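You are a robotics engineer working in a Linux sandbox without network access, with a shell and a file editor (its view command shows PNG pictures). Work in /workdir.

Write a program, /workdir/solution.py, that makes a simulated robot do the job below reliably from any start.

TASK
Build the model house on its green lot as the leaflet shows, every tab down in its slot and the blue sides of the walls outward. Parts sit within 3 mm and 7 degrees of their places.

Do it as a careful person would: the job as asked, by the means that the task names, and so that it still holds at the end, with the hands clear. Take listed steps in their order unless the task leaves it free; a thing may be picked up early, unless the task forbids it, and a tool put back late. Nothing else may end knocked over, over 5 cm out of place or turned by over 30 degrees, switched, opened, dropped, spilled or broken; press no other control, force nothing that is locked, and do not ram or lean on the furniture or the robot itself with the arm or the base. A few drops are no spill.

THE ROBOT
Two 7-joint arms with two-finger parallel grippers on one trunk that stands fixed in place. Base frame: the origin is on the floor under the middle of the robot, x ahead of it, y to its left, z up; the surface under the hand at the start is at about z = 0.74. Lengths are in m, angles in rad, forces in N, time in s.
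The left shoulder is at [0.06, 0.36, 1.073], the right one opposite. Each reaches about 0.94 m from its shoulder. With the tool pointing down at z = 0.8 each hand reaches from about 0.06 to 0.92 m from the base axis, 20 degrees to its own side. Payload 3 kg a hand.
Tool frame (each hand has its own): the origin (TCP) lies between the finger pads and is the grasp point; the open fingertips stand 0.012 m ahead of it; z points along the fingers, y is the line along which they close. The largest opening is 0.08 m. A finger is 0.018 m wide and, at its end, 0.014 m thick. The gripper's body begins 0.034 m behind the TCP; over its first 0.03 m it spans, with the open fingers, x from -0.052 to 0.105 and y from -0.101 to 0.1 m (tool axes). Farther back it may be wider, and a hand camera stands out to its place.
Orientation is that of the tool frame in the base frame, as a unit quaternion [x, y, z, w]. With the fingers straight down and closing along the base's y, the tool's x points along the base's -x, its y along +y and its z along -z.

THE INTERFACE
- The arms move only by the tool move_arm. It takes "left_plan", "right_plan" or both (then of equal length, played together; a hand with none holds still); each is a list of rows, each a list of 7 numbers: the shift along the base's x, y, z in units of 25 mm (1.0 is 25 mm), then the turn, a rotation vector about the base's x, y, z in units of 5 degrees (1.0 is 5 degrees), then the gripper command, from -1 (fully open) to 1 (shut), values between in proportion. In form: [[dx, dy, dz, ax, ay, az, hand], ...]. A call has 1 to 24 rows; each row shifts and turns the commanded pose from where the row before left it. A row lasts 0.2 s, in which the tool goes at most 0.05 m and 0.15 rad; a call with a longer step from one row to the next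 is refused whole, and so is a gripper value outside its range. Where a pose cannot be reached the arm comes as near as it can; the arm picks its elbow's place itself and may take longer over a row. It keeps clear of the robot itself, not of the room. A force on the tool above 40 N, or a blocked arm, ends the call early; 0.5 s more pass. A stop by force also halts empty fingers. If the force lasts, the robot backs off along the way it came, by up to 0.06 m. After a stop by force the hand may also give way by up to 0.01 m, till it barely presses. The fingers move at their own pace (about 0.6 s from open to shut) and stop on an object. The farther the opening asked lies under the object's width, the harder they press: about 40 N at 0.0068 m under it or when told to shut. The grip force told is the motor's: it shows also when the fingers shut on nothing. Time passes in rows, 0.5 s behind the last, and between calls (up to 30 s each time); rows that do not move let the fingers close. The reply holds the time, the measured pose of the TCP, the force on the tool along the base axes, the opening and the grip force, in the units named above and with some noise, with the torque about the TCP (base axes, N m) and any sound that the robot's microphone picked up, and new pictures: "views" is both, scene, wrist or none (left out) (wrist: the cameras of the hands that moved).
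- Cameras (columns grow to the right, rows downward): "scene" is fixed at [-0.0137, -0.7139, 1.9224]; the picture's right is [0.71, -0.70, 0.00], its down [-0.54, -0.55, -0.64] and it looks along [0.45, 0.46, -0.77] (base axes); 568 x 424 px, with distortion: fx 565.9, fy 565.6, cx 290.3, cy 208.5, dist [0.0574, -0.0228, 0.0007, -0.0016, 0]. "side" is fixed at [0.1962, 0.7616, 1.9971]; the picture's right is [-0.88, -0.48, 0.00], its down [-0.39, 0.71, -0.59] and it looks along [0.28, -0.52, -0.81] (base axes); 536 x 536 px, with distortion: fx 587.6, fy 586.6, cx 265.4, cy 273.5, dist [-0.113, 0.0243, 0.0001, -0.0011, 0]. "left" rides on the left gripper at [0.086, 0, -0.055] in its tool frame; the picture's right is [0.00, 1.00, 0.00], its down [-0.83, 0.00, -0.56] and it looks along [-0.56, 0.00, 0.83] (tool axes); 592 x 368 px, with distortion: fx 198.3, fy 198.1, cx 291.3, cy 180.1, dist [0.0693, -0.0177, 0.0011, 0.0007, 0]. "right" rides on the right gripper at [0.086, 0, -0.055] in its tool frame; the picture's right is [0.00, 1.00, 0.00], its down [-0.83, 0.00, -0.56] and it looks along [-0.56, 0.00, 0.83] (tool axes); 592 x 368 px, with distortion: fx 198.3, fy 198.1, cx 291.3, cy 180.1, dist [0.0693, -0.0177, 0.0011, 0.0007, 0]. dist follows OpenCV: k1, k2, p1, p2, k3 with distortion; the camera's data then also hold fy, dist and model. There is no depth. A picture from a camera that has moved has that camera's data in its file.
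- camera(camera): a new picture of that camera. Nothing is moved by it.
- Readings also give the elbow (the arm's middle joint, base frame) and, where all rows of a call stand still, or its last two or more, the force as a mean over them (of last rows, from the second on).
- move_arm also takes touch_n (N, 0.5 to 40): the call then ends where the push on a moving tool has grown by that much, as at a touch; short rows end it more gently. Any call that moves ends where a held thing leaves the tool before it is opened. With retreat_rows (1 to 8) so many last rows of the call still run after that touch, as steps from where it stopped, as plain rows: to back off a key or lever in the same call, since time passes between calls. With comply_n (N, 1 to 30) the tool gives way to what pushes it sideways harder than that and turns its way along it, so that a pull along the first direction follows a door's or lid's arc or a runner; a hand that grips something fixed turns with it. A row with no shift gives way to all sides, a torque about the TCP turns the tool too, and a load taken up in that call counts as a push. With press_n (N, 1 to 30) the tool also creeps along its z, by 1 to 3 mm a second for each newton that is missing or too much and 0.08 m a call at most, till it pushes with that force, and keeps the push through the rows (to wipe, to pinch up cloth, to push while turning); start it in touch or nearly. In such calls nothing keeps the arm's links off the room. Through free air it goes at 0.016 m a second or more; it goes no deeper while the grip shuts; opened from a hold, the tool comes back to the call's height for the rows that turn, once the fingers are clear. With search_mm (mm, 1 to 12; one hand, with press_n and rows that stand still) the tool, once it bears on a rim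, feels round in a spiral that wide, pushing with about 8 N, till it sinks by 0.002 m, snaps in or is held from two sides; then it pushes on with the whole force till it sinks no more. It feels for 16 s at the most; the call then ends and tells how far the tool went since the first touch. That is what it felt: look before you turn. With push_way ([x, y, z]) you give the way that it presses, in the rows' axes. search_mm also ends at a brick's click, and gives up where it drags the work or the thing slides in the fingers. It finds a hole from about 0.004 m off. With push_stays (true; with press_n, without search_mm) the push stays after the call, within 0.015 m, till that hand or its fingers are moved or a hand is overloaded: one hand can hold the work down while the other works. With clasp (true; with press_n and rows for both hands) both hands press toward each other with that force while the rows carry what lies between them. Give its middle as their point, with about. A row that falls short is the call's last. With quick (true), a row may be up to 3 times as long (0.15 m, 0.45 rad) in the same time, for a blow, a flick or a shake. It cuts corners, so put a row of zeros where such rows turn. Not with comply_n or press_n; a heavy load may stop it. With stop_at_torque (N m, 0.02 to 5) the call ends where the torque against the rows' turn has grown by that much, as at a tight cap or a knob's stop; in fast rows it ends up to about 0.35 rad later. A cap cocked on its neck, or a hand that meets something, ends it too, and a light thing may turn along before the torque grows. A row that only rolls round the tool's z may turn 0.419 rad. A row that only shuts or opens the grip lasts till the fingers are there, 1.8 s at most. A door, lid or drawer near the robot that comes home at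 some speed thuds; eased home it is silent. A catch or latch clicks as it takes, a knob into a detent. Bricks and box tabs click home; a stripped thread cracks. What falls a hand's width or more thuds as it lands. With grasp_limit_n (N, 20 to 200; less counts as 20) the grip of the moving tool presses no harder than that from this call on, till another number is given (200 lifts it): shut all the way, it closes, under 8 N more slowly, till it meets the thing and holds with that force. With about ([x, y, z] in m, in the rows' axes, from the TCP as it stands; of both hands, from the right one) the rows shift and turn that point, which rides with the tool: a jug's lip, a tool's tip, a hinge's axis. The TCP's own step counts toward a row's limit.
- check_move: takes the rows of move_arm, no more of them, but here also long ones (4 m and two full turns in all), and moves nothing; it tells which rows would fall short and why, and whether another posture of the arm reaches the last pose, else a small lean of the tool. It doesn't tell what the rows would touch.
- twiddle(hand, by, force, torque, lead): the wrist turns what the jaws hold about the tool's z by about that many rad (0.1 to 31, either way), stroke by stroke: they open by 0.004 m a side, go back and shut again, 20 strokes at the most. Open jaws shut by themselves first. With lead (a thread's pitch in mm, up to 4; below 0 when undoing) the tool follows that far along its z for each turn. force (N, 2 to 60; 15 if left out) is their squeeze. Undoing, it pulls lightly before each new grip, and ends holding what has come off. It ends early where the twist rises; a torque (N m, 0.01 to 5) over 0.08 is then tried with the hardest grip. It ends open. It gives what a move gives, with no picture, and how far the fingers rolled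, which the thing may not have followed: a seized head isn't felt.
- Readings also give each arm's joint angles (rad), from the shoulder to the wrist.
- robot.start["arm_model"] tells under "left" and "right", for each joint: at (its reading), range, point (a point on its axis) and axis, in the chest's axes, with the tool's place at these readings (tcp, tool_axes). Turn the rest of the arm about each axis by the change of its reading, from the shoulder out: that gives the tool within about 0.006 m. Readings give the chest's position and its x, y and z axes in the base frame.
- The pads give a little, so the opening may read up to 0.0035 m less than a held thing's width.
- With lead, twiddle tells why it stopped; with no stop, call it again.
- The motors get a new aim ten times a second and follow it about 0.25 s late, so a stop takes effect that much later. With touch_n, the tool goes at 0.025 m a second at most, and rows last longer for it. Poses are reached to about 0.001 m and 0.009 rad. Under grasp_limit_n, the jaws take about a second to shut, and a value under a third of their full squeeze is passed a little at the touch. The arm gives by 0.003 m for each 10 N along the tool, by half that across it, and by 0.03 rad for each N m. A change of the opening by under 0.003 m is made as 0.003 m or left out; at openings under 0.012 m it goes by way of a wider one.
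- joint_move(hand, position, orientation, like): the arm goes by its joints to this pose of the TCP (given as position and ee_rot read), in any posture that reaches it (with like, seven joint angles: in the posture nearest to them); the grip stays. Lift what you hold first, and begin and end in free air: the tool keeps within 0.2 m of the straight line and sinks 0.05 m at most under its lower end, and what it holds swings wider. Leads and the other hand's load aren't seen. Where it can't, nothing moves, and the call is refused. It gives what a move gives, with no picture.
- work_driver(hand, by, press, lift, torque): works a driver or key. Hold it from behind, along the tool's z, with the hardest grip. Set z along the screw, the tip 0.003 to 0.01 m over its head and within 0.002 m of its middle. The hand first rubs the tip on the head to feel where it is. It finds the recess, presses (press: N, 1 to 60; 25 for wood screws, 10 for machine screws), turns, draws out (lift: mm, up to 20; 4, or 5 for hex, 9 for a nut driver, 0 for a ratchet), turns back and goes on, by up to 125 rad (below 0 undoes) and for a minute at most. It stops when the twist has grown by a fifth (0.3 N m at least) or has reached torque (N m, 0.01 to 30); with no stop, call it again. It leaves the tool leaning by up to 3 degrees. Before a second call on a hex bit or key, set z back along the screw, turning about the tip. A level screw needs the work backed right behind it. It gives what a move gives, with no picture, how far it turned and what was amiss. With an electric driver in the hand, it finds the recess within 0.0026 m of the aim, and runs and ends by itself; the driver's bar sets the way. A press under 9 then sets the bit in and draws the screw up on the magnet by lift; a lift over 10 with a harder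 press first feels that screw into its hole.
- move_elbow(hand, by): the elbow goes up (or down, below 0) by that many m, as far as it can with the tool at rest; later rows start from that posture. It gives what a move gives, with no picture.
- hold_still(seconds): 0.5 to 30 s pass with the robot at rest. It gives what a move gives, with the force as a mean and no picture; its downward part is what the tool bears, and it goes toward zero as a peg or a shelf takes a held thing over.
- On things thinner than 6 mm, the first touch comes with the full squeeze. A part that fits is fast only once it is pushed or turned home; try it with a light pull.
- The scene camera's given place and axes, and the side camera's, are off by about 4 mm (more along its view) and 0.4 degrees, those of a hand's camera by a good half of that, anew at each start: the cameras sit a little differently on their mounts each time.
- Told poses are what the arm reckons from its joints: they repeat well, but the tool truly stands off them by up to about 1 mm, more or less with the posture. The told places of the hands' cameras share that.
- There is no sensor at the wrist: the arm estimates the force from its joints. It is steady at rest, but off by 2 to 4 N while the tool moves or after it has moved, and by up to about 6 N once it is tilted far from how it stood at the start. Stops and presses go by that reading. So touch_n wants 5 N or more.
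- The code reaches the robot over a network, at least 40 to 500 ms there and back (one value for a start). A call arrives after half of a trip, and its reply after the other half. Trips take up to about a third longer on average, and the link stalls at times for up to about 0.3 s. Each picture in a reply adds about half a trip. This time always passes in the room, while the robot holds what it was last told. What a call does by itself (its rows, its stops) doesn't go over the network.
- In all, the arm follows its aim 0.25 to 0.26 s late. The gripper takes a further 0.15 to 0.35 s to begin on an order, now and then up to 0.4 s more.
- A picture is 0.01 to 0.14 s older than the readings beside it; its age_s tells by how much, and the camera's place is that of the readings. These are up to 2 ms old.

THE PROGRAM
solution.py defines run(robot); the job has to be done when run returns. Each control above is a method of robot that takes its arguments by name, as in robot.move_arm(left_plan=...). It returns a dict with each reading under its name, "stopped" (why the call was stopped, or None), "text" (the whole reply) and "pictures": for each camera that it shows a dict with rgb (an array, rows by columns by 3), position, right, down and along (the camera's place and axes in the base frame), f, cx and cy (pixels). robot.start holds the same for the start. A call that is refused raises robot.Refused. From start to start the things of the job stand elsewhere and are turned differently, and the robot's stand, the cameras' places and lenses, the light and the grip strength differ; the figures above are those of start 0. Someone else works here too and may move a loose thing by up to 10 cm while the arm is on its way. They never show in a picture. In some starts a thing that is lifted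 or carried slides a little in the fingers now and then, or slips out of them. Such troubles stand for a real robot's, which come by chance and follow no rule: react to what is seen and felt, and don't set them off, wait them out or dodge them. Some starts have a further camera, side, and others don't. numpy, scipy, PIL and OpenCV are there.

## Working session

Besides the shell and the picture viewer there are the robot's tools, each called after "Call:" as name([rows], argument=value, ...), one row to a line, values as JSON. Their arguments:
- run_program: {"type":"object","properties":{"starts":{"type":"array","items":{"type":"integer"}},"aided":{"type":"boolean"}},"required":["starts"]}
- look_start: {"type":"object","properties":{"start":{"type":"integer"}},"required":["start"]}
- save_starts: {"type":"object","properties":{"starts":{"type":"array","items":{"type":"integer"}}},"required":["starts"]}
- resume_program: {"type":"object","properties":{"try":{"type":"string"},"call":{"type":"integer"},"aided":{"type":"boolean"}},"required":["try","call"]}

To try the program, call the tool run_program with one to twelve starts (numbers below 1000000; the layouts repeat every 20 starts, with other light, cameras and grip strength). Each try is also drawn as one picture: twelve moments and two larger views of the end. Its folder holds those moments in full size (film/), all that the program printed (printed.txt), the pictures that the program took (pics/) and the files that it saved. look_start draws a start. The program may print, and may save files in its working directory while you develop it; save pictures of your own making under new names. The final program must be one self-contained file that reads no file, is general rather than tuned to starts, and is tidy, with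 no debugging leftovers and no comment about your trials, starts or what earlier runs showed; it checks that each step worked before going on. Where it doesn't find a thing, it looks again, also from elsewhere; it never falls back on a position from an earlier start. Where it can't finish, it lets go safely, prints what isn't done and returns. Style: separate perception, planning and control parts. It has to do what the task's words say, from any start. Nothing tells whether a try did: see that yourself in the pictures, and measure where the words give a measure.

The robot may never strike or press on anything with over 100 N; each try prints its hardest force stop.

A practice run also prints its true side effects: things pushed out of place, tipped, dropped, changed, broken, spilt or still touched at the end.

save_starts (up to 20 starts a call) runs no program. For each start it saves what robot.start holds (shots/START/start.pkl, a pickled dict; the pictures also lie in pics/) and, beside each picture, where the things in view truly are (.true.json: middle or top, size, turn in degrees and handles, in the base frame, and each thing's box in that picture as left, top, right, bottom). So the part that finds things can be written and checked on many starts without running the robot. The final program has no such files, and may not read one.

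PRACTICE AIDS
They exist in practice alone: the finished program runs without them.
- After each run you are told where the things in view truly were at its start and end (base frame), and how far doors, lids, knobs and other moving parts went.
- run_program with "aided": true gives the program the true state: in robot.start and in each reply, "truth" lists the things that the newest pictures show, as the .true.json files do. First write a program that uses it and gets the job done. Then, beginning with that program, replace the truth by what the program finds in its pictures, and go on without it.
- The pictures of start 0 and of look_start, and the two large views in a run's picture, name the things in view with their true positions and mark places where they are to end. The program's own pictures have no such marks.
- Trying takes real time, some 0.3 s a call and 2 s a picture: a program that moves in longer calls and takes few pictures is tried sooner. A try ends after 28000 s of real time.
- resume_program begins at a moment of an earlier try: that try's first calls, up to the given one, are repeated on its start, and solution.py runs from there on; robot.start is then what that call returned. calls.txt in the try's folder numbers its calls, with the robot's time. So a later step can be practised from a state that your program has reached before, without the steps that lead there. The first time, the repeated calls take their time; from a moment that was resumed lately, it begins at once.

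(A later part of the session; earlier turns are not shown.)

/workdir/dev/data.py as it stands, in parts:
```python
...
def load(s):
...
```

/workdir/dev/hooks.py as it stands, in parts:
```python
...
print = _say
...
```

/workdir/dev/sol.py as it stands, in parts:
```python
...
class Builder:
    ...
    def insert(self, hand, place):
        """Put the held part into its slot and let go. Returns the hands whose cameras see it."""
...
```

```bash
cd /workdir && ls runs/011_start3 | head -20; wc -l runs/011_start*/log.txt; sed -n 1,140p runs/011_start0/log.txt | cut -c1-190 | sed -n 22,140p
```

```text
calls.txt
film
film.png
log.txt
pics
printed.txt
rec.pkl
solution.py
   746 runs/011_start0/log.txt
   688 runs/011_start15/log.txt
   852 runs/011_start3/log.txt
   673 runs/011_start6/log.txt
  2959 total
  34    76   19  pick_up hall wall
  36    81   19   confirm True c2.9 e0.94 n2516 ok [ 0.4  0.3 -0.1] [ 0.1 -0.1  0.1] ERR[-0.3  0.5  0.2]
  37    85   19   feel left - left [ 0.4 -0.1 -0.3] [-0.2  0.1 -0.2] F[-0.4  0.9  1.6] w15.2
  38    87   19   feel left - left [-1.  -0.3  0. ] [-0.2  0.1 -0.2] F[-1.   0.4  2.5] w15.2
  39    89   19   take w5.3 F[-0.8  0.6  2.1]
  40    91   19   feel left - left [ 0.1  0.1 -0.7] [-0.   0.   0.1] F[-0.9  1.7  0.4] w5.6
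  40    91   19  place left tilt0 k0 c0.3
  40    91   19  insert left
  42    99   19   post_observer d [ -69.  260. -120.]
  44    99   19    fit_with_lot part c2.6 e0.87 n8358 ok lot c2.8 e0.92 n108349 ok dlot [-0.4  0.2  0. ] [ 0.1 -0.   0. ] seat [ 1.6 -0.8 22.3] [ 0.2 -0.2 -0.2] slack ['[0.1 0.6 0.3] [0.  0.
  44    99   19   fit_in_hand True in tool [-1.   0.2 -0. ] [-0.1 -0.2 -0.2] ERR[0.2 0.5 0. ]
  44    99   20   lower left
  45   103   20    feel left - left [-0.  -0.   0.5] [ 0.3 -0.2 -0.2] F[-1.1  0.6  1.8] w5.6
  46   104   20    feel left - left [-0.3 -0.3 -0.6] [-0.1  0.1  0.4] F[-0.5  0.6  2.5] w5.6
  47   105   20    feel left - left [0.4 0.5 0.6] [-0.1  0.2 -0.2] F[0.  1.2 1.9] w5.6
  48   106   20    feel left - left [ 0.2  0.  -0.4] [ 0.3 -0.1 -0.1] F[-0.9  0.3  0.1] w5.6
  49   107   20    feel left - left [-0.  0. -0.] [-0.1  0.1 -0. ] F[-1.3  1.3  1.8] w5.6
  50   110   20    feel left - left [-0.2 -0.1  1.4] [ 0.  -0.2 -0.1] F[-2.3  1.3  5.8] w5.6
  52   110   20    fit_with_lot part c2.6 e0.83 n7634 ok lot c2.7 e0.90 n125451 ok dlot [-0.  -0.1  0.2] [-0.1  0.  -0. ] seat [-0.1 -0.1 -0.4] [ 0.1 -0.2 -0.1] slack ['[0.2 0.9 0.2] [0.  0.
  52   110   20   fit_in_hand True in tool [ 0.  -0.1  0.1] [-0.   0.1  0. ] ERR[-0.6  0.9 -0.5]
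  56   115   20  fit_with_lot part c2.4 e0.83 n6624 ok lot c2.7 e0.92 n93129 ok dlot [-0.1  0.4 -0.1] [ 0. -0.  0.] seat [-0.1 -0.2 -0.4] [-0.1 -0.1 -0. ] slack ['[0.1 0.8 0.7] [0.  0.1 0.1]
  56   115   20 install cross wall
  56   115   20  locate cross wall
  62   128   21   search cross wall v2 c2.1 e0.82 n4741 ok at [724. 335. 778.] z[ -0.   0. 100.] ERR[0.5 0.2 0.3]
  62   128   21  pick left tilt0 g[19.  0. 46.] o15
  62   128   21  pick_up cross wall
  64   134   21   confirm True c2.9 e0.99 n1684 ok [-0.4  0.1 -0.1] [ 0.2 -0.1 -0. ] ERR[0.  0.2 0.2]
  65   138   21   feel left - left [-0.1  0.1  0.4] [-0.1  0.2  0.1] F[-1.3  1.4  1.5] w15.2
  66   140   21   feel left - left [ 0.3  0.1 -0.3] [ 0.3 -0.1  0.1] F[-1.1  1.5  0.6] w15.2
  67   141   21   take w5.6 F[-1.2  1.5  0.8]
  68   143   21   feel left - left [-0.1  0.2  0.4] [0. 0. 0.] F[-1.7  0.6  0.1] w5.6
  68   143   21  place left tilt0 k1 c0.3
  68   143   21  insert left
  71   155   22   post_observer d [ -70.  260. -120.]
  73   155   22    fit_with_lot part c1.6 e0.84 n3133 ok lot c2.8 e0.96 n84156 ok dlot [ 0.2 -0.2 -0.3] [-0.   0.1 -0.1] seat [-0.1 -0.6 62.1] [-0.1  0.2 -0.3] slack ['[0.5 0.2 0.5] [-0.  -0
  73   155   22   fit_in_hand True in tool [ 0.1 -0.1 -0.2] [-0.1  0.3 -0.2] ERR[-0.2  0.7 -0.4]
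  73   155   22   lower left
  74   160   22    feel left - left [ 0.2 -0.5  0.6] [0.1 0.1 0.3] F[-1.2  0.8  1.8] w5.6
  75   162   22    feel left - left [-0.7  0.3  0.2] [ 0.1  0.1 -0.3] F[-1.3  0.4  1.4] w5.6
  76   163   22    feel left - left [ 0.5 -0.  -0.3] [-0.   0.   0.2] F[-1.  -0.7  1. ] w5.6
  77   164   22    feel left - left [0.5 0.1 0.5] [-0.   0.  -0.3] F[-1.4  0.   1.2] w5.6
  78   165   22    feel left - left [ 0.4 -0.  -0.6] [-0.   0.   0.3] F[-1.8 -0.2  1.1] w5.6
  80   172   22    feel left TOUCH left [-0.   0.   1.3] [-0.   0.  -0.3] F[-1.1  1.3  2.5] w5.6
  82   172   23    fit_with_lot part c1.8 e0.86 n3150 ok lot c2.7 e0.93 n109382 ok dlot [ 0.1 -0.1  0.1] [ 0.1 -0.   0. ] seat [0.4 0.  1.3] [-0.1 -1.1 -0.2] slack ['[0.5 0.  0.4] [-0.  -0. 
  82   172   23   fit_in_hand True in tool [-0.6  0.  -1.6] [ 0.1 -1.  -0.1] ERR[-0.5  0.6  0.9]
  86   176   23  fit_with_lot part c1.8 e0.93 n2080 ok lot c2.8 e0.95 n90634 ok dlot [-0.1  0.   0.1] [-0.1  0.  -0. ] seat [-0.1 -0.  -0.3] [ 0.1 -0.2 -0.2] slack ['[0.4 0.4 0.5] [0.  0.  0
  86   176   23 install cross wall
  86   176   23  locate cross wall
  92   190   23   search cross wall v2 c2.1 e0.87 n5081 ok at [712. 367. 778.] z[ -0.   0. 100.] ERR[-0.1  0.9  0.3]
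  92   190   24  pick left tilt15 g[20.   0.  49.9] o15
  92   190   24  pick_up cross wall
  94   193   24   confirm True c3.0 e0.99 n1462 ok [-0.3 -0.3  0. ] [ 0.1 -0.1  0.1] ERR[-0.5  0.6  0.4]
  95   197   24   feel left - left [-0.5 -0.8  0.4] [ 0.2  0.3 -0.1] F[-1.   0.8  1. ] w15.5
  96   199   24   feel left - left [ 0.6  0.7 -0.2] [-0.1 -0.1 -0.1] F[0.3 1.  0.3] w15.5
  97   201   24   take w5.3 F[-0.6  0.1  0.4]
  98   203   24   feel left - left [ 0.1 -0.2  0.2] [0. 0. 0.] F[-0.8 -0.6  1.3] w5.3
  98   203   24  place left tilt15 k1 c0.4
  98   203   24  insert left
 101   214   24   post_observer d [ -83.  309. -142.]
 103   214   25    fit_with_lot part c2.2 e0.93 n2317 ok lot c2.6 e0.88 n67188 ok dlot [-0.1  0.1  0. ] [ 0.1 -0.1  0.1] seat [-0.9 -0.  61.2] [-0.2 -1.1 -0.1] slack ['[0.1 0.4 0.8] [-0.   0
 103   214   25   fit_in_hand True in tool [0.7 0.  0.3] [-0.  -0.8 -0.1] ERR[-0.4  1.9 -0.1]
 103   214   25   lower left
 104   219   25    feel left - left [ 0.3 -0.1  0.7] [ 0.2 -0.  -0.2] F[0.  0.3 1.7] w5.3
 105   221   25    feel left - left [ 0.1 -0.4  0.5] [ 0.2 -0.  -0.2] F[-0.5  0.5  2.7] w5.3
 106   222   25    feel left - left [-0.  -0.3  0.1] [ 0.2 -0.1  0.4] F[-0.1  0.9  2.5] w5.3
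 108   230   25    feel left TOUCH left [ 0.2 -0.3  2. ] [-0.2 -0.1  0.2] F[-1.9  1.6  1.4] w5.3
 110   230   25    fit_with_lot part c2.1 e0.90 n2335 ok lot c2.7 e0.92 n97069 ok dlot [ 0.  0. -0.] [ 0.  0. -0.] seat [0.6 0.2 1.3] [ 0.2 -0.5  0.2] slack ['[0.2 0.4 0.8] [-0.   0.1  0.1]'
 110   230   25   fit_in_hand True in tool [ 0.2  0.2 -0.9] [-0.2 -0.2  0. ] ERR[0.1 1.3 1. ]
 114   234   26  fit_with_lot part c2.1 e0.95 n1709 ok lot c2.6 e0.94 n80961 ok dlot [ 0.1 -0.  -0.1] [ 0.  -0.1  0. ] seat [-0.8  0.1  0.9] [0.  1.2 0.3] slack ['[0.1 0.3 0.7] [-0.   0.1  0
 114   234   26 install window wall
 114   234   26  locate window wall
 120   249   26   search window wall v2 c2.6 e0.92 n10544 ok at [699. 398. 780.] z[ -0.   0. 100.] ERR[-0.6  0.5  1. ]
 120   249   26  pick left tilt0 g[ 0.  0. 53.] o22
 120   249   26  pick_up window wall
 122   252   26   confirm True c2.9 e0.98 n2306 ok [-0.1  0.3 -0. ] [-0.   0.2  0.1] ERR[-0.7  0.8  0.9]
 123   256   27   feel left - left [0.1 0.1 0.5] [-0.   0.  -0.1] F[-0.3 -0.2  1.4] w22.1
 124   258   27   feel left - left [-0.2  0.2 -0.1] [-0.   0.  -0.1] F[-1.3  0.5  1.8] w22.1
 125   260   27   take w5.3 F[-1.9  0.9  1.7]
 126   262   27   feel left - left [ 0.3 -0.1 -0.3] [0.1 0.  0.1] F[-0.6  1.3  1.5] w5.3
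 126   262   27  place left tilt0 k0 c0.4
 126   262   27  insert left
 129   276   27   post_observer d [-135.  234. -119.]
 131   276   27    fit_with_lot part c2.6 e0.91 n7272 ok lot c2.5 e0.90 n64333 ok dlot [ 0.3 -0.2 -0.1] [ 0.1  0.  -0.1] seat [  0.5 -13.9  21.1] [-0.   0.2 -0.1] slack ['[ 0.4 -0.4  0.3] [-
 131   276   27   fit_in_hand True in tool [-0.6  0.3  0.6] [ 0.2  0.  -0.1] ERR[ 0.   0.3 -0.7]
 131   276   27   lower left
 132   281   27    feel left - left [-0.3  0.2  0.6] [ 0.  -0.2 -0.1] F[-1.2  1.5  1.3] w5.3
 133   282   27    feel left - left [-0.1 -0.3 -0.4] [ 0.1  0.7 -0.1] F[-0.1  0.4  1.4] w5.3
 134   284   27    feel left - left [-0.1 -0.3  0.6] [ 0.  -0.2  0.4] F[-0.2  0.3 -0.1] w5.3
 135   285   27    feel left - left [ 0.  -0.2  0.1] [ 0.  -0.2 -0.1] F[-0.1  0.9  1.6] w5.3
 136   288   27    feel left TOUCH left [-0.4 -0.6  6.9] [ 0.1 -0.  -0.1] F[-0.6 -0.1  1.8] w5.3
 137   290   27     STOPPED stopped in row 2 (left hand): it sank and bears again, or is held from two sides; the commanded pose is now the measured one
 137   290   27    grope [ 0.   0.5 -6. ] [-0.3 -0.   0.1] F[-0.1 -0.4  1. ] stopped in row 2 (left hand): it sank and bears again, or is held from two sides; the commanded pose is now the m
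 139   290   28    fit_with_lot part c2.6 e0.86 n4988 ok lot c2.5 e0.91 n68261 ok dlot [-0.1 -0.2  0.2] [0.1 0.  0. ] seat [ 0.1 -0.1 -1.2] [0.3 0.1 0. ] slack ['[ 0.5 -0.4 -0. ] [-0.2  0.1 
 139   290   28   fit_in_hand True in tool [ 0.2 -0.1  0.3] [-0.   0.1 -0. ] ERR[-0.8 -0.2 -0.8]
 143   294   28  fit_with_lot part c1.6 e0.80 n5639 ok lot c2.6 e0.92 n65714 ok dlot [-0.1  0.9  0.5] [ 0.2 -0.1  0. ] seat [ 0.1 10.7 -1.1] [11.  -0.2  0. ] slack ['[ 0.4 -0.   0.6] [-0.3  
 143   294   28 SAY setback: the window wall is not seen to be seated
 143   294   28 recover Setback('the window wall is not seen to be seated')
 143   294   28 install window wall
 143   294   28  locate window wall
 148   305   29   search window wall v2 c2.0 e0.91 n11419 ok at [539. 153. 786.] z[ -0.  -1. 100.] ERR[-0.6  1.   0.9]
 148   305   29  fit_with_lot part c2.1 e0.94 n11215 ok lot c2.6 e0.82 n49916 ok dlot [ 0.2 -1.6 -1.2] [-0.2  0.1  0. ] seat [-0.5 -0.8  0. ] [ 0.2 -0.1 -0.1] slack ['[-0.2  0.3  0.8] [ 0.1 
 148   305   29 install door wall
 148   305   29  locate door wall
 152   313   29   search door wall v2 c2.7 e0.92 n7636 ok at [687. 430. 779.] z[ -0.   0. 100.] ERR[ 0.2 -0.1  0.4]
 152   313   30  pick left tilt15 g[55.  0. 49.] o15
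 152   313   30  pick_up door wall
 155   320   30   confirm True c2.9 e0.99 n2313 ok [-0.2  0.   0.1] [ 0.  -0.2  0.1] ERR[-0.1 -0.1  0.5]
 156   324   30   feel left - left [-0.3 -0.1  0.3] [-0.2 -0.3  0. ] F[-1.3  1.9  1.9] w14.9
 157   326   30   feel left - left [-0.8  0.3  0.2] [0.2 0.1 0.1] F[-1.3  1.4  2.4] w14.9
 158   328   30   take w5.6 F[-1.5  0.8  2. ]
 159   330   30   feel left - left [ 0.2  0.2 -0.9] [0.  0.  0.1] F[-0.9  0.1  0.4] w5.6
 159   330   30  place left tilt15 k0 c0.2
 159   330   30  insert left
 162   342   30   post_observer d [ -70.  260. -119.]
 164   342   31    fit_with_lot part c2.4 e0.88 n8550 ok lot c2.2 e0.83 n58162 ok dlot [-0.8  0.7  1. ] [-0.1  0.   0. ] seat [  1.  -16.1  21.3] [-1.3  0.6  0.1] slack ['[ 0.5  0.3 -0.5] [-
 164   342   31   fit_in_hand True in tool [-0.6 -0.9 -0.1] [1.2 0.5 0.2] ERR[ 0.  -0.2 -0.4]
 164   342   31   lower left
 165   346   31    feel left - left [-0.1 -0.3  0.5] [0.  0.3 0.1] F[0.7 1.1 1. ] w5.6
 166   348   31    feel left - left [ 0.  -0.  -0.1] [-0.  -0.2 -0.1] F[ 0.3 -2.   2.8] w5.6
```

```bash
cd /workdir && grep -h SOUND runs/011_start*/log.txt | cut -c17-120 | sort | uniq -c; for s in 0 3 6 15; do echo == $s; grep -E "install|TOUCH|grope \[|press|SAY" runs/011_start$s/log.txt | cut -c1-5,17-100 | awk '/install cypress/{exit} {print}' | sed 's/stopped in.*//; s/feel //; s/ left \[/ [/' | tr -s ' ' | head -75; done
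```

```text
      1    SOUND heard: thud
      1   SOUND heard: thud
== 0
 12 search cypress v8 c2.4 e0.80 n2292 ok at [ 653. -486. 752.] z[46. 89. 0.] ERR[ 2.
 12 search cypress v8 c2.5 e0.67 n1584 ok at [ 516. -456. 752.] z[-26. 97. -0.] ERR[
 28 install hall wall
 56 install cross wall
 80 left TOUCH [-0. 0. 1.3] [-0. 0. -0.3] F[-1.1 1.3 2.5] w5.6
 86 install cross wall
 108 left TOUCH [ 0.2 -0.3 2. ] [-0.2 -0.1 0.2] F[-1.9 1.6 1.4] w5.3
 114 install window wall
 136 left TOUCH [-0.4 -0.6 6.9] [ 0.1 -0. -0.1] F[-0.6 -0.1 1.8] w5.3
 137 grope [ 0. 0.5 -6. ] [-0.3 -0. 0.1] F[-0.1 -0.4 1. ] 
 143 SAY setback: the window wall is not seen to be seated
 143 install window wall
 148 install door wall
 173 install gable
 193 left TOUCH [ 0.3 -0.5 2.2] [ 0.1 -0.3 0.1] F[-0.3 0.6 1.4] w5.3
 199 install gable
 224 install porch
 253 install chimney
 293 install cross wall
 297 install roof
 321 right TOUCH [1.2 0.4 3.2] [-0.2 0.1 -0. ] F[1.2 1.5 1.1] w13.5
 322 grope [-1.6 -1.1 0.2] [ 0.6 -0.3 -0.7] F[1. 6.9 5.4] None
 328 install cherry tree
 350 grope [-1.3 -0.7 -0.1] [ 0.6 -0.8 -0. ] F[ 0.3 0.5 -1. ] 
== 3
 12 search cypress v8 c2.5 e0.79 n2888 ok at [ 604. -344. 753.] z[ 48. -88. -0.] ERR[
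 12 search cypress v8 c2.5 e0.80 n3349 ok at [ 583. -278. 753.] z[-98. 18. -0.] ERR[
 28 install hall wall
 49 left TOUCH [ 0.1 -0.2 7.6] [ 0. -0.4 0.2] F[-1.1 -0.5 0.2] w5.3
 50 grope [-1.4 1.4 -5.8] [-0.6 0.3 -0. ] F[-0.9 0.5 1.7] 
 56 install cross wall
 80 left TOUCH [-0. 0.3 1.7] [ 0. -0.2 -0.1] F[-0.5 0.6 0.2] w5.5
 86 install cross wall
 116 install window wall
 141 left TOUCH [ 0.4 -0.8 4. ] [-0.2 -0.1 -0.2] F[-1.1 -1.7 -0.8] w5.5
 142 grope [-3.5 -4.7 -0.8] [ 1.1 -0.9 0.1] F[-4.8 2.6 8.3] None
 148 SAY setback: the window wall is not seen to be seated
 148 install window wall
 155 install door wall
 168 SAY setback: the door wall slipped out of the fingers
 176 install door wall
 201 left TOUCH [-0.1 -0. 11.5] [0.1 0. 0. ] F[-0.7 0.2 0.1] w4.8
 203 SAY setback: the door wall cannot be made out in the fingers
 203 install door wall
 240 right TOUCH [ 0.1 -0.2 7. ] [ 0.1 -0.1 -0.1] F[0.1 0.9 2.3] w5.5
 241 grope [-0.3 -0.2 -6.2] [-0.1 0. 0. ] F[1. 0. 3.9] 
 247 install gable
 268 left TOUCH [ 0.1 1.4 -3.3] [ 0.3 -0.1 -0.1] F[ 2.2 -0.2 0.5] w5.3
 269 grope [ 1.4 -1.8 -1.1] [-1.7 1.4 0. ] F[3.8 5.9 8. ] None
 275 install gable
 301 install porch
 329 install chimney
 356 SAY setback: the chimney cannot be made out in the fingers
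 356 install chimney
 389 install hall wall
 395 install chimney
 400 install roof
 423 right TOUCH [0.1 1.1 3.2] [-0.2 -0.2 0.1] F[1.3 0.5 2.8] w13.4
 424 grope [ 0.2 -0.8 -0.5] [ 0.1 -0.6 -0.5] F[2.4 1.9 5.4] None
 430 press roof
 434 right TOUCH [0.6 0.6 6. ] [-0.1 -0.1 0.1] F[0.4 1. 1.9] w0.0
 448 press roof
 457 install cherry tree
 463 SAY setback: the cherry tree is not seen where it was
 463 install cherry tree
 471 SAY setback: the cherry tree is not seen where it was
 471 install cherry tree
 500 right TOUCH [ 0.7 -0.2 4.4] [ 0.1 -0. 0. ] F[ 2. -0.8 1.6] w40.7
 501 grope [-2.5 1.7 -0.7] [-0.6 0.5 -0.2] F[1.6 0.2 3.3] 
== 6
 12 search cypress v8 c2.6 e0.82 n3555 ok at [ 551. -321. 751.] z[ 1. 100. -0.] ERR[
 12 search cypress v8 c2.3 e0.78 n1622 ok at [ 851. -195. 752.] z[ 89. -46. -0.] ERR[
 28 absent ['cypress']
 28 absent ['cypress']
 28 search cypress v3 c1.7 e0.84 n602 ok at [ 550. -321. 753.] z[ -7. 100. 0.] ERR[ 
 28 install hall wall
 48 right TOUCH [-0.3 -1. 7. ] [ 0.1 -0.1 0.1] F[-1. -1.1 -0.2] w5.4
 49 grope [-0.3 3.4 0.1] [-0.5 -0.3 -0.8] F[-2.3 -4.8 7.8] None
 67 install cross wall
 84 SAY setback: the cross wall slipped out of the fingers
 93 install cross wall
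 123 install cross wall
 149 absent ['cypress']
 149 absent ['cypress']
 149 search cypress v2 c0.0 e0.41 n262 BAD at [ 552. -318. 754.] z[ -8. 100. 0.] ERR
 153 install window wall
 186 install door wall
 209 left TOUCH [ 0.6 -0.2 10.3] [0.1 0.1 0.3] F[0.2 1. 1.2] w5.4
 227 press door wall
 231 right TOUCH [0.3 0.7 6. ] [-0.1 -0.1 -0.1] F[-0.5 1.2 -1.1] w0.0
 237 install gable
 260 left TOUCH [ 0.2 -0.3 2.6] [ 0.1 -0.2 -0.5] F[0.3 0.3 0.5] w5.5
 266 install gable
 294 install porch
 323 install chimney
 345 right TOUCH [0.1 0.8 7. ] [-0.1 -0.3 -0.2] F[-0.8 1.3 0. ] w23.6
 346 grope [ 0.7 2.1 -8.2] [-0.1 0.4 -0.6] F[-6. -1.6 7.2] None
 351 SAY setback: the chimney or the lot has shifted
 351 install chimney
 377 install hall wall
 381 install roof
 403 right TOUCH [0.2 0.4 3.8] [-0.1 -0.3 0.3] F[-2.5 0.1 1.6] w13.5
 404 grope [-0.1 2.7 -0.9] [ 0.2 -0.2 -1.1] F[-3.5 -1.1 9.1] None
 410 press roof
 414 right TOUCH [0.6 0.6 7.2] [ 0. 0. -0.1] F[-0.8 -0.3 0.1] w0.0
 420 press roof
 428 install cherry tree
 455 right TOUCH [-0. -0.1 9.7] [ 0. -0.2 -0. ] F[-2.9 -1.4 -0.6] w41.0
 466 right TOUCH [0.5 0.1 3.9] [ 0.1 -0.2 -0.1] F[-1.7 -0.9 -0.9] w41.0
 467 grope [ 0.8 0.4 -3.1] [ 0.1 -0.5 -1.5] F[-1.6 0.6 7.5] None
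 473 press cherry tree
 477 right TOUCH [-0.1 0.2 8. ] [ 0.2 -0.1 -0.2] F[-0.7 1.3 0.4] w0.0
== 15
 12 search cypress v8 c2.6 e0.65 n2655 ok at [ 531. -480. 752.] z[-14. 99. -1.] ERR[
 12 search cypress v8 c2.0 e0.71 n581 ok at [ 514. -587. 754.] z[-37. 93. 5.] ERR[-
 29 install hall wall
 57 install cross wall
 85 install cross wall
 115 install window wall
 136 left TOUCH [ 0.4 -0.1 1.5] [-0. 0.2 0.1] F[-0.6 -2.8 2. ] w5.0
 142 SAY setback: the window wall is not seen to be seated
 142 install window wall
 147 install door wall
 174 install gable
 197 left TOUCH [-0.1 -0.3 2.7] [0.2 0. 0.2] F[-2. -0.9 1.2] w5.4
 203 install gable
 231 install porch
 262 install chimney
 299 install roof
 318 right TOUCH [-0.1 0.2 3.4] [ 0.2 -0.1 0.1] F[ 0.4 -1. 2.1] w13.5
 319 grope [ 1.2 -0.5 0. ] [ 0.2 -0.1 0.6] F[2.8 4.8 7.8] None
 325 install cherry tree
 344 right TOUCH [0.1 0.1 3.1] [-0.1 -0.2 -0. ] F[ 2. -0.9 1.4] w40.7
 345 grope [-1.4 -2.3 0.1] [ 1. -0.8 0.7] F[ 1. -1.1 1.1] 
 359 press cherry tree
 364 right TOUCH [0.4 0. 7.6] [ 0.1 -0.1 0.1] F[ 1.3 -0.4 1.6] w0.0
```

```bash
cd /workdir && cat dev/see.py dev/replay.py dev/build.sh dev/ed.py; cat > dev/t18.py <<'EOF'
import pickle, sys, numpy as np
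sys.path.insert(0,'/workdir/dev')
import sol
from sol import *
def recs(run):
    f=open('/workdir/runs/%s/rec.pkl'%run,'rb')
    while True:
        try: yield pickle.load(f)
        except EOFError: return
for run in sys.argv[1:]:
    last={}
    for n,(name,k,q) in enumerate(recs(run)):
        for t in q.get('truth') or []:
            last[t['name']]=t
    print(run)
    lot=[t for t in last.values() if 'lot' in t['name']][0]
    if run==sys.argv[1]: print(lot)
    for nme,t in last.items():
        c=np.array(t['centre'])-lot['centre']
        print('  ',nme, np.round(c*1e3,1), t.get('size'), t.get('turn_deg'), {k:v for k,v in t.items() if k not in('name','centre','size','box','turn_deg')})
    break
EOF
cd dev && python t18.py 011_start0
```

```text
"""see.py RUN scale w h name call[,call..]: state after each call, last two views with overlay, centred on the named (or held) part. Caches states."""
from replay import *
import functools
def states(run,calls):
    f=f'/tmp/{run}.states'; S=pickle.load(open(f,'rb')) if os.path.exists(f) else None
    if S is None:
        m=module(run); S={}; shots=[]
        class F(Fake):
            def __getattr__(s,name):
                g=Fake.__getattr__(s,name)
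                def call(**k):
                    b=m._S.builder; W=b.world
                    S[s.n]=dict(poses=[t.pose for t in [W.stand,*W.bases,*W.parts]],table=dict(vars(W.table)),hands=[(h.name,h.eye.mount,h.eye.table_colour,h.part and W.parts.index(h.part),h.grasp,h.part_width,h.tool,h.width) for h in b.rig.hands],placed=len(b.placed))
                    return g(**k)
                return call
        try: m.run(F(run,10**9),open(os.devnull,'w'))
        except Stop: pass
        pickle.dump(S,open(f,'wb'))
    return S
from data import *
def scene(run,n,pics=None):
    """world as believed after call n (just before n+1), with the views of the given calls"""
    S=states(run,0)[n]; w=World(); vars(w.table).update(S['table'])
    for t,p in zip([w.stand,*w.bases,*w.parts],S['poses']): t.pose=p
    eyes={}; w.held=None; w.S=S
    for name,mount,col,part,grasp,pw,tool,width in S['hands']:
        e=eyes[name]=Eye(); e.mount,e.table_colour=mount,col
        if part is not None: w.held,w.tool,w.hand,w.grasp,w.width=w.parts[part],tool,name,grasp,pw
    V=[]; rd=None
    for i,(name,k,r) in enumerate(records(run)):
        if i==0: w.arms=[Arm(h,r) for h in('left','right')]; A=dict(zip(('left','right'),w.arms))
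        if name!='camera': rd=r
        elif i in (pics or (n-1,n)):
            h=k['camera']; o='left' if h=='right' else 'right'; w.truth=r.get('truth')
            V.append(View(eyes[h],r['pictures'][h],fingers(tool_of(rd,h),rd[h+'_gripper_width'])+A[o].shape(tool_of(rd,o),rd[o+'_gripper_width'],np.array(rd[o+'_joint angles'])),w.known(),w.table))
        if i>=n: break
    return w,V
if __name__=='__main__':
    run,sc,W,H,name=sys.argv[1:6]; ims=[]
    for n in sys.argv[6:]:
        pics=list(map(int,n.split(','))); w,V=scene(run,pics[-1],pics if len(pics)>1 else None); p=w.held if name=='held' else w.parts[int(name)]
        ims+=[overlay(v,w.known(w.stand),float(sc),(p.middle,(int(W),int(H)))) for v in V]
    sheet(ims,min(4,len(ims)))
"""replay.py RUN: replays a recorded try through the current sources; use replay(run, stop_at) from scripts."""
import os,sys,pickle,types
os.environ['OMP_NUM_THREADS']=os.environ['OPENBLAS_NUM_THREADS']='1'
import cv2,numpy as np
class Stop(BaseException): pass
def records(run):
    f=open(f'/workdir/runs/{run}/rec.pkl','rb')
    while True:
        try: name,k,r=pickle.load(f)
        except EOFError: return
        r.setdefault('text','')
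        for p in r["pictures"].values(): p["rgb"]=cv2.imdecode(p["rgb"],1)
        yield name,k,r
class Fake:
    class Refused(Exception): pass
    def __init__(s,run,stop): s.it=records(run); s.start=next(s.it)[2]; s.n=0; s.stop=stop
    def __getattr__(s,name):
        def call(**k):
            s.n+=1
            if s.n>s.stop: raise Stop
            n,kk,r=next(s.it,(None,)*3)
            if n!=name or set(kk)!=set(k): print('DIVERGED at',s.n,n,name); raise Stop
            return r
        return call
def module(run,own=True):
    m=types.ModuleType('m'); src=open(f'/workdir/runs/{run}/solution.py').read() if own else open('/workdir/dev/sol.py').read()+open('/workdir/dev/hooks.py').read()
    exec(compile(src,f'/workdir/runs/{run}/solution.py' if own else 'sol','exec'),m.__dict__); return m
def replay(m,run,stop=10**9,log=None):
    try: m.run(Fake(run,stop),log or open(os.devnull,'w'))
    except Stop: pass
    return m._S.builder
if __name__=='__main__':
    replay(module(sys.argv[1],len(sys.argv)<3),sys.argv[1],log=sys.stdout)
#!/bin/bash
cd /workdir; cat src/[a-z]_*.py > dev/sol.py
[ "$1" = "final" ] && cp dev/sol.py solution.py
[ "$1" = "dev" ] && cat dev/sol.py dev/hooks.py > solution.py
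exit 0
def sub(f,a,b,n=1):
    f='/workdir/src/'+{'a':'a_geometry','b':'b_kit','c':'c_perception','d':'d_planning','e':'e_control','f':'f_job','h':'../dev/hooks'}[f]+'.py'
    s=open(f).read(); assert s.count(a)==n,(f,a[:60],s.count(a)); open(f,'w').write(s.replace(a,b))
def span(f,a,z,b):
    """replace from the start of a up to (not including) z"""
    f='/workdir/src/'+{'a':'a_geometry','b':'b_kit','c':'c_perception','d':'d_planning','e':'e_control','f':'f_job','h':'../dev/hooks'}[f]+'.py'
    s=open(f).read(); assert s.count(a)==1,(f,a,s.count(a)); i=s.index(a); j=s.index(z,i+1) if z else len(s); open(f,'w').write(s[:i]+b+s[j:])
011_start0
{'name': 'model lot', 'centre': [0.565, 0.073, 0.751], 'size': [0.304, 0.214, 0.022], 'yaw': 11.0, 'tilt': 0, 'foot_top_z': [0.74, 0.761]}
   model lot [0. 0. 0.] [0.304, 0.214, 0.022] None {'yaw': 11.0, 'tilt': 0, 'foot_top_z': [0.74, 0.761]}
   notched hall wall [-15.  27.  32.] [0.167, 0.006, 0.06] None {'yaw': 11.0, 'tilt': 0, 'foot_top_z': [0.753, 0.813]}
   cross wall [16. 34. 32.] [0.097, 0.006, 0.06] None {'yaw': -78.0, 'tilt': 0, 'foot_top_z': [0.753, 0.813]}
   window wall [-26.  78.  34.] [0.167, 0.006, 0.063] None {'yaw': -169.0, 'tilt': 0, 'foot_top_z': [0.753, 0.816]}
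   door wall [ -5. -24.  34.] [0.167, 0.006, 0.063] None {'yaw': 11.0, 'tilt': 0, 'foot_top_z': [0.753, 0.816]}
   gable wall [70. 44. 47.] [0.11, 0.006, 0.09] None {'yaw': 102.0, 'tilt': 0, 'foot_top_z': [0.753, 0.844]}
   picket fence [ 85. 452.  13.] [0.1, 0.005, 0.032] None {'yaw': 21.0, 'tilt': 0, 'foot_top_z': [0.748, 0.78]}
   model chimney [83. 47. 58.] [0.018, 0.024, 0.112] None {'yaw': 12.0, 'tilt': 0, 'foot_top_z': [0.753, 0.865]}
   model porch [-36. -46.  29.] [0.042, 0.022, 0.053] None {'yaw': -169.0, 'tilt': 0, 'foot_top_z': [0.753, 0.806]}
   model cypress [-139.   43.   50.] [0.026, 0.026, 0.096] None {'yaw': -131.0, 'tilt': 0, 'foot_top_z': [0.753, 0.849]}
   model cherry tree [130. -35.  36.] [0.042, 0.042, 0.068] None {'yaw': -122.0, 'tilt': 0, 'foot_top_z': [0.753, 0.821]}
   model yard sign [ 146. -485.   17.] [0.04, 0.014, 0.056] None {'yaw': 180.0, 'tilt': 0, 'foot_top_z': [0.74, 0.796]}
   model roof [-15.  27.  85.] [0.2, 0.134, 0.049] None {'yaw': 11.0, 'tilt': 0, 'foot_top_z': [0.812, 0.861]}
```

```bash
cd /workdir && sed -n '/install hall/,/install cross/p' runs/011_start6/log.txt | cut -c1-5,17-200 | head -42 | tail -32; sed -n 44,52p runs/011_start6/calls.txt | cut -c1-200; grep -n "" runs/011_start6/log.txt | sed -n '/ 34[0-9] /p' | cut -c1-200 | head -12
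```

```text
  38  place right tilt0 k0 c0.1
  38  insert right
  40   post_observer d [   1. -228. -102.]
  42    fit_with_lot part c2.9 e0.81 n5407 ok lot c2.8 e0.92 n103321 ok dlot [-1.7  2.8 -0.9] [ 0.  -0.1  0. ] seat [ 2.6  1.6 23.3] [-0.5  0.5  0.1] slack ['[-1.2 -1.5 -3.1] [ 0.1  0.  -0.
  42   fit_in_hand True in tool [-0.6 -0.   0.1] [-0.  -0.7  0. ] ERR[-0.8 -1.4  0.8]
  42   lower right
  43    feel right - left [-0.1  0.4  0.3] [ 0.1 -0.2 -0.4] F[-0.6  1.2  0.8] w5.4
  44    feel right - left [ 0.4 -0.6 -1. ] [-0.1  0.3  0.1] F[-0.1  0.6 -0.7] w5.4
  45    feel right - left [-0.6 -0.1  1. ] [ 0.1 -0.4  0.1] F[-2.2  0.8 -0.5] w5.4
  46    feel right - left [1.  0.5 0.5] [0.1 0.3 0.1] F[-2.7  0.6  0.5] w5.4
  47    feel right - left [-0.5 -0.1  0.8] [ 0.2 -0.2 -0.4] F[-0.9  0.3  4.3] w5.4
  48    feel right TOUCH left [-0.3 -1.   7. ] [ 0.1 -0.1  0.1] F[-1.  -1.1 -0.2] w5.4
  49    grope [-0.3  3.4  0.1] [-0.5 -0.3 -0.8] F[-2.3 -4.8  7.8] None
  51    fit_with_lot part c2.9 e0.95 n4491 ok lot c2.7 e0.90 n117653 ok dlot [0.1 0.  0.2] [-0.  0.  0.] seat [-10.5   0.1   5.5] [ 0.8  4.  -0.3] slack ['[-1.1 -1.5 -3.2] [ 0.1  0.  -0.1]'
  51   fit_in_hand True in tool [-8.4 -0.4 -0.2] [ 0.4 -4.3 -0.3] ERR[-0.8  3.3  0.1]
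  52   feel right - left [-1.2  1.  -4.2] [0.  0.7 0.8] F[-2.1  1.2 -1.6] w5.4
  54    fit_with_lot part c3.0 e0.95 n4499 ok lot c2.7 e0.91 n109393 ok dlot [ 0.   0.1 -0.2] [ 0. -0. -0.] seat [-11.2  -1.8  17.6] [-0.1  4.   0.1] slack ['[-1.2 -1.6 -3.1] [ 0.1  0.  -0.
  54   fit_in_hand True in tool [0.2 0.  0.3] [-0.2  0.   0.4] ERR[-0.3  4.1  0.1]
  55   feel right - left [-0.6  0.1 -0.3] [-0.2  0.  -0. ] F[-1.7  0.4 -1.2] w5.4
  57    fit_with_lot part c2.9 e0.94 n4516 ok lot c2.8 e0.92 n102473 ok dlot [-0.1 -0.1 -0.1] [-0.  0. -0.] seat [-0.  -0.4 22. ] [ 0.1 -0.2  0.1] slack ['[-1.1 -1.7 -3.1] [ 0.1 -0.  -0. ]'
  57   fit_in_hand True in tool [ 0.  -0.1 -0.2] [ 0.1  0.  -0.1] ERR[-0.1  3.5  0.4]
  57   lower right
  58    feel right - left [ 0.1  0.4 -0.2] [ 0.2 -0.5  0.1] F[-1.   1.4  0.1] w5.4
  59    feel right - left [-0.3 -0.4  0.5] [-0.   0.2  0.3] F[-1.6  1.8  0. ] w5.4
  60    feel right - left [ 0.1 -0.  -0.2] [-0.   0.2 -0.2] F[-1.   1.6  0.2] w5.4
  61    feel right - left [0.4 0.4 1.5] [ 0.2 -0.2 -0.2] F[-2.7 -0.1  3.5] w5.4
  63    fit_with_lot part c2.9 e0.95 n4644 ok lot c2.7 e0.90 n119696 ok dlot [ 0.  -0.1 -0.2] [-0.  0.  0.] seat [-0.3  0.   0.1] [-0.4  0.2 -0.2] slack ['[-1.1 -2.  -2.9] [ 0.1 -0.  -0.1]'
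  63   fit_in_hand True in tool [0.3 0.5 0.1] [-0.6  0.  -0. ] ERR[-0.4  3.6 -0.7]
  67  fit_with_lot part c2.9 e0.96 n3175 ok lot c2.7 e0.93 n91967 ok dlot [-0.1 -0.2  0.3] [ 0. -0.  0.] seat [0.4 0.2 0.5] [ 0.  -0.6  0.1] slack ['[-1.3 -1.7 -3. ] [ 0.1  0.  -0.1]']
  67 install cross wall
 377  install hall wall
 377   locate hall wall
44 99.9 s move_arm
45 100.9 s move_arm
46 102.2 s move_arm
47 103.4 s move_arm
48 106.0 s move_arm
49 123.2 s move_arm
50 123.3 s camera
51 123.5 s camera
52 126.2 s move_arm
143: 165   342   33   feel right - left [ 0.4 -0.3  0.1] [-0.1 -0.3 -0.1] F[-0.9  0.1 -0.7] w21.9
144: 166   344   33   feel right - left [ 0.5 -0.   0. ] [ 0.1  0.2 -0. ] F[-0.1 -0.4 -0.9] w21.9
145: 167   346   33   take w5.2 F[ 0.1 -0.3 -0.9]
146: 168   348   33   feel right - left [-0.5  0.1  0. ] [ 0.   0.1 -0. ] F[-2.1 -0.9 -1.2] w5.2
147: 168   348   33  place right tilt15 k0 c0.3
148: 168   348   33  insert right
301: 340   667   49    feel right - left [-0.2 -0.2  0.5] [-0.1 -0.3 -0.2] F[-0.3  0.2 -1. ] w23.6
302: 341   669   49    feel right - left [0.2 0.4 0.4] [ 0.1  0.2 -0.2] F[-1.2  2.5 -1. ] w23.6
303: 342   670   49    feel right - left [-0.1  0.1 -0.3] [-0.2 -0.2 -0.2] F[-1.7 -0.2 -0.7] w23.6
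304: 343   671   49    feel right - left [-0.3  0.3 -0.8] [0.1 0.2 0.3] F[-1.5  0.7  0.2] w23.6
305: 344   672   49    feel right - left [ 0.2 -1.1  0.9] [-0.1 -0.3 -0.2] F[-2.5 -0.5 -1.5] w23.6
306: 345   674   49    feel right TOUCH left [0.1 0.8 7. ] [-0.1 -0.3 -0.2] F[-0.8  1.3  0. ] w23.6
```

```bash
cd /workdir && for s in 0 3 6 15; do grep -E "calibrate|search lot" runs/011_start$s/log.txt | cut -c1-5,17-200 | head -4; done; sed -n '/install hall/,/install cross/p' runs/011_start6/log.txt | cut -c1-5,17-170 | head -10; for s in 0 3 6 15; do grep -E "fit_in_hand" runs/011_start$s/log.txt | head -22 | sed 's/.*ERR//' | tr '\n' ' '; echo; done
```

```text
  12  search lot v8 c2.6 e0.83 n108691 ok at [568.  74. 750.] z[  0.  -0. 100.] ERR[ 1.8  1.  -1.2]
  12  calibrate [ 1.4 -0.7 -0.4] [ 0.  -0.3 -0. ] | [-1.4  0.6  1. ] [0.2 0.1 0.1] table 739.1 ERR[ 1.1  0.1 -1.2]
  28  calibrate [ 0.8 -1.2 -3.6] [-0.  -0.1 -0. ] | [-0.8 -0.1 -0.1] [0.1 0.1 0.1] table 740.3 ERR[-0.2  0.6 -0. ]
  12  search lot v8 c2.6 e0.73 n110829 ok at [558.  48. 751.] z[  0.  -0. 100.] ERR[0.1 1.2 0.1]
  12  calibrate [ 1.8  1.1 -2.9] [ 0.1 -0.1  0.1] | [-1.6 -0.9  2.2] [0.2 0.2 0. ] table 740.2 ERR[-1.1 -0.1 -0.1]
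  28  calibrate [ 1.1  1.5 -4. ] [ 0.  -0.   0.1] | [-1.2  0.4  1.7] [ 0.2  0.1 -0.1] table 740.7 ERR[-0.7 -0.1  0.4]
 317   search lot v2 c-0.0 e0.43 n117773 BAD at [554.  41. 751.] z[  0.   0. 100.] ERR[-0.5 -0.7  0.3]
  12  search lot v8 c2.5 e0.76 n104312 ok at [691. -98. 751.] z[ -0.  -0. 100.] ERR[ 1.1  2.3 -0. ]
  12  calibrate [ 0.8 -0.8 -4. ] [-0.   0.2  0.2] | [-0.6  1.1  1.2] [0.1 0.  0.1] table 739.5 ERR[ 1.6  1.8 -0.8]
  28  calibrate [-0.6 -0.5 -5. ] [0.1 0.1 0.1] | [-1.4  2.9  0.4] [0.4 0.  0.1] table 741.0 ERR[1.  0.6 0.7]
  12  search lot v8 c2.6 e0.72 n110733 ok at [587. -38. 752.] z[ -0.  -0. 100.] ERR[-1.7 -1.5  0.5]
  12  calibrate [ 0.5 -1.4  0.1] [0.1 0.  0. ] | [-0.6  1.2 -0.8] [-0.  -0.   0.1] table 740.8 ERR[-0.7 -1.   0.5]
  29  calibrate [ 1.  -1.4  1.2] [ 0.1  0.  -0. ] | [1.  1.5 0.5] [-0.  -0.1 -0. ] table 739.7 ERR[-0.1 -0.3 -0.6]
  28 install hall wall
  28  locate hall wall
  32   search hall wall v2 c2.4 e0.68 n9606 ok at [642. 109. 779.] z[ -0.   0. 100.] ERR[0.6 1.  1.2]
  32  pick right tilt0 g[ 0.  0. 46.] o15
  32  pick_up hall wall
  34   confirm True c2.3 e0.88 n2661 ok [ 0.4 -0.2 -0.2] [-0.   1.1 -0.2] ERR[1.5 0.8 1.1]
  35   feel right - left [0.5 0.2 0.4] [-0.1  0.2  0. ] F[ 0.8  0.4 -0.1] w15.4
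  36   feel right - left [0.  0.2 0. ] [ 0.3 -0.1  0.1] F[-1.4 -0.2  1. ] w15.4
  37   take w5.4 F[-1.3 -0.2  1.2]
  38   feel right - left [-0.3  0.1 -0.8] [ 0.1 -0.  -0. ] F[ 0.5  1.  -0.1] w5.4
[0.2 0.5 0. ] [-0.6  0.9 -0.5] [-0.2  0.7 -0.4] [-0.5  0.6  0.9] [-0.4  1.9 -0.1] [0.1 1.3 1. ] [ 0.   0.3 -0.7] [-0.8 -0.2 -0.8] [ 0.  -0.2 -0.4] [-0.1 -0.3 -0.1] [ 0.1 -0.3  0.6] [-0.2  0.8  0.8] [-0.   0.7  0.6] [0.5 0.3 1.4] [ 0.7  0.7 -0.3] [ 1.1  0.8 -0.1] [ 0.2  0.4 -0.3] [-0.4  0.4  0.2] [-0.   0.   0.9] [ 1.  -0.4  0.7] [-0.   1.3  2.1] [-0.4  1.   1.5] 
[-1.2  0.5  0.7] [-0.7 -0.4  0.8] [0.2 0.3 0.5] [-0.8  0.5  0.3] [-0.5 -0.1  0.9] [0.  0.8 0.2] [-1.3 -1.2  2.6] [-1.2 -1.   3.1] [-1.3 -0.6  1.5] [ -1.4 -36.7  13. ] [ -1.4 -36.7  13. ] [-2.1 -1.8  0.6] [ 0.4 -0.5  0.4] [ 0.4 -0.2  0.5] [ 1.3 -0.9  0.8] [0.1 1.2 5.7] [-0.4  0.3  1.2] [-0.2  0.6  2.2] [-0.2  0.5  1.8] [-1.  -0.5  0.9] [-1.  -0.5  0.6] [ 0.1 -0.7  0.5] 
[-0.8 -1.4  0.8] [-0.8  3.3  0.1] [-0.3  4.1  0.1] [-0.1  3.5  0.4] [-0.4  3.6 -0.7] [ 1.4  0.7 -0.2] [ 1.5  0.4 -0.9] [-0.7 -0.4  0.5] [ 0.2 -0.5 -0. ] [-0.2  3.5  1.4] [-0.3  3.4  1. ] [ 0.9 -0.3  0.5] [ 1.1 -2.9  1.1] [ 0.7 -2.5  1.4] [ 1.3 -2.7  1.3] [ 1.1 -1.9  1.2] [-0.6 -0.1  1. ] [-0.8 -0.4  0.7] [1.  0.2 0.3] [0.4 0.  0.5] [ 1.8  0.2 -0.2] [ 1.5  0.4 -0.2] 
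[ 0.1 -0.2 -0.7] [ 0.2  0.3 -0.6] [ 0.6  0.2 -0.7] [ 0.4  0.6 -0.6] [-0.2  0.5 -1.3] [ 0.2  0.7 -0. ] [ 1.1 -0.7 -0.3] [ 0.6 -0.9 -0.2] [-1.7  0.1 -0.5] [-1.2 -0.3 -0.6] [-0.2  0.7  1.1] [ 0.5  0.2 -0.7] [0.6 0.1 0.4] [ 0.7 -0.1  0.9] [ 0.8  0.8 -1. ] [ 0.6  0.5 -0.9] [ 1.  -0.4 -1.3] [ 0.3 -0.1 -1.6] [-0.3  1.   0.2] [0.4 0.4 0. ] [-1.   0.2  2.1] [-0.1  0.7  1.4] 
```

```bash
cd /workdir && awk '$1>=131 && $1<=148 || $1>=260 && $1<=275' runs/011_start3/log.txt | cut -c1-5,17-175 | sed 's/slack.*//; s/fit_with_//'; echo; awk '$1>=338 && $1<=351' runs/011_start6/log.txt | grep -v "feel right -" | cut -c1-5,17-175 | sed 's/slack.*//; s/fit_with_//'
```

```text
 131   post_observer d [ -69.  260. -120.]
 133    lot part c2.5 e0.89 n7009 ok lot c2.6 e0.83 n61679 ok dlot [-0.4  0.1  0.4] [ 0.  -0.1  0. ] seat [  0.3 -15.7  24.6] [-2.2 -0.4 -0.2] 
 133   fit_in_hand True in tool [ 0.1 -1.6 -2.4] [ 1.8 -0.6  0.6] ERR[-1.3 -1.2  2.6]
 134   feel left - left [-0.1 -0.2 -0.1] [-0.1 -0.2  0.2] F[-0.3 -1.3 -0.9] w5.3
 136    lot part c2.5 e0.86 n6932 ok lot c2.6 e0.87 n60654 ok dlot [-0.   0.  -0.2] [ 0. -0.  0.] seat [  0.2 -14.8  22.3] [-0.5 -0.3  0.3] 
 136   fit_in_hand True in tool [ 0.  -0.6 -0.2] [ 0.4 -0.   0.1] ERR[-1.2 -1.   3.1]
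 136   lower left
 137    feel left - left [ 0.1 -1.3 -0. ] [-0.1  0.2 -0.3] F[-0.6 -3.4 -1.2] w5.3
 138    feel left - left [-0.1 -0.6  1.2] [-0.2  0.1  0.1] F[-2.4 -5.4  0. ] w5.3
 139    feel left - left [-0.5  0.1 -0. ] [-0.2  0.1  0.1] F[-2.6 -4.8  0.1] w5.3
 140    feel left - left [-0.2 -0.3  0.4] [ 0.4  0.  -0.1] F[-2.7 -4.4  0.2] w5.3
 141    feel left TOUCH left [ 0.4 -0.8  4. ] [-0.2 -0.1 -0.2] F[-1.1 -1.7 -0.8] w5.5
 142    grope [-3.5 -4.7 -0.8] [ 1.1 -0.9  0.1] F[-4.8  2.6  8.3] None
 144    lot part c2.6 e0.89 n6182 ok lot c2.5 e0.81 n62632 ok dlot [-1.2 -1.6 -0.1] [-0.1 -0.  -0.4] seat [ 0.1 -2.3  0.8] [2.4 0.9 0.1] 
 144   fit_in_hand True in tool [0.7 0.8 1.1] [-1.1  1.2  0.1] ERR[-1.3 -0.6  1.5]
 148  lot part c0.9 e0.60 n6291 ok lot c2.4 e0.81 n53984 ok dlot [0.2 0.2 0.1] [-0.   0.1  0.1] seat [ 2.2 -4.5  3. ] [2.2 0.2 0.1] 
 148 SAY setback: the window wall is not seen to be seated
 148 recover Setback('the window wall is not seen to be seated')
 148 install window wall
 148  locate window wall
 261   post_observer d [-135.  233. -120.]
 263    lot part c2.3 e0.76 n4782 ok lot c2.5 e0.83 n44744 ok dlot [-1.7  0.5 -0.8] [ 0.2  0.1 -0.2] seat [  3.  -15.3  23.1] [-0.   0.4  0.2] 
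 263   fit_in_hand True in tool [ 1.7 -0.3  0. ] [ 0.1 -0.  -0.1] ERR[0.1 1.2 5.7]
 263   lower left
 264    feel left - left [-0.4  0.9 -0.3] [ 0.3 -0.2  0.2] F[-1.3  0.9 -0.9] w5.3
 265    feel left - left [ 0.7 -0.1  1.6] [ 0.1  0.1 -0.3] F[0.9 2.  1.2] w5.3
 266    feel left - left [ 0.9 -0.3  2.4] [0.1 0.1 0.1] F[0.6 3.  4. ] w5.3
 267    feel left - left [0.7 0.2 2.9] [-0.3 -0.2  0.3] F[0.8 4.1 9.4] w5.3
 268    feel left TOUCH left [ 0.1  1.4 -3.3] [ 0.3 -0.1 -0.1] F[ 2.2 -0.2  0.5] w5.3
 269    grope [ 1.4 -1.8 -1.1] [-1.7  1.4  0. ] F[3.8 5.9 8. ] None
 271    lot part c2.5 e0.91 n3967 ok lot c2.6 e0.82 n44915 ok dlot [-0.5  0.5  0.5] [-0.1  0.1 -0.2] seat [-0.1 -0.5  1.1] [ 1.5 -0.5  0. ] 
 271   fit_in_hand True in tool [ 1.9 -1.2  3.1] [ 1.1  2.3 -0. ] ERR[-0.4  0.3  1.2]
 275  lot part c2.3 e0.88 n3879 ok lot c2.5 e0.84 n41892 ok dlot [-0.2 -0.3 -0.6] [ 0.  -0.2  0. ] seat [-0.1 -0.4  0.7] [-0.1  0.2 -0. ] 
 275 install gable
 275  locate gable

 339    lot part c1.8 e0.68 n5749 ok lot c2.7 e0.89 n28370 ok dlot [-2.1  2.7  0.4] [-0.1  0.  -0. ] seat [15.1  2.3 20.8] [-0.5 -0.3  0.3] 
 339   fit_in_hand True in tool [-1.3  0.2  0.7] [-0.2  0.4 -0.2] ERR[ 0.   4.  -0.6]
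 339   lower right
 345    feel right TOUCH left [0.1 0.8 7. ] [-0.1 -0.3 -0.2] F[-0.8  1.3  0. ] w23.6
 346    grope [ 0.7  2.1 -8.2] [-0.1  0.4 -0.6] F[-6.  -1.6  7.2] None
 348   fit_in_hand False in tool [0. 0. 0.] [0. 0. 0.] ERR[ 0.   5.7 -3.1]
 351    lot part c1.8 e0.59 n6102 ok lot c2.8 e0.94 n32977 ok dlot [ 0.  -0.3 -0.1] [-0.1  0.1 -0. ] seat [-1.6 -0.  20.1] [ 0.2 -1.6  0.4] 
 351   fit_in_hand True in tool [ 3.3  0.2 -2.4] [-0.   1.6 -0.1] ERR[-0.7  3.7 -0.4]
 351 SAY setback: the chimney or the lot has shifted
 351 recover Setback('the chimney or the lot has shifted')
 351 install chimney
 351  place right tilt2 k0 c0.1
 351  insert right
```

```bash
cd /workdir && dev/build.sh && cd dev && ls /tmp/*.states; timeout 500 python see.py 011_start3 3 150 130 held 263 133
```

```text
/tmp/011_start3.states
```

View /workdir/v/a.png

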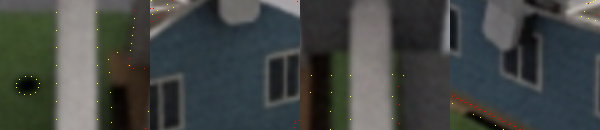

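```bash
cd /workdir/dev && timeout 500 python see.py 011_start3 2.2 400 400 held 263 133
```

```text
(no output)
```

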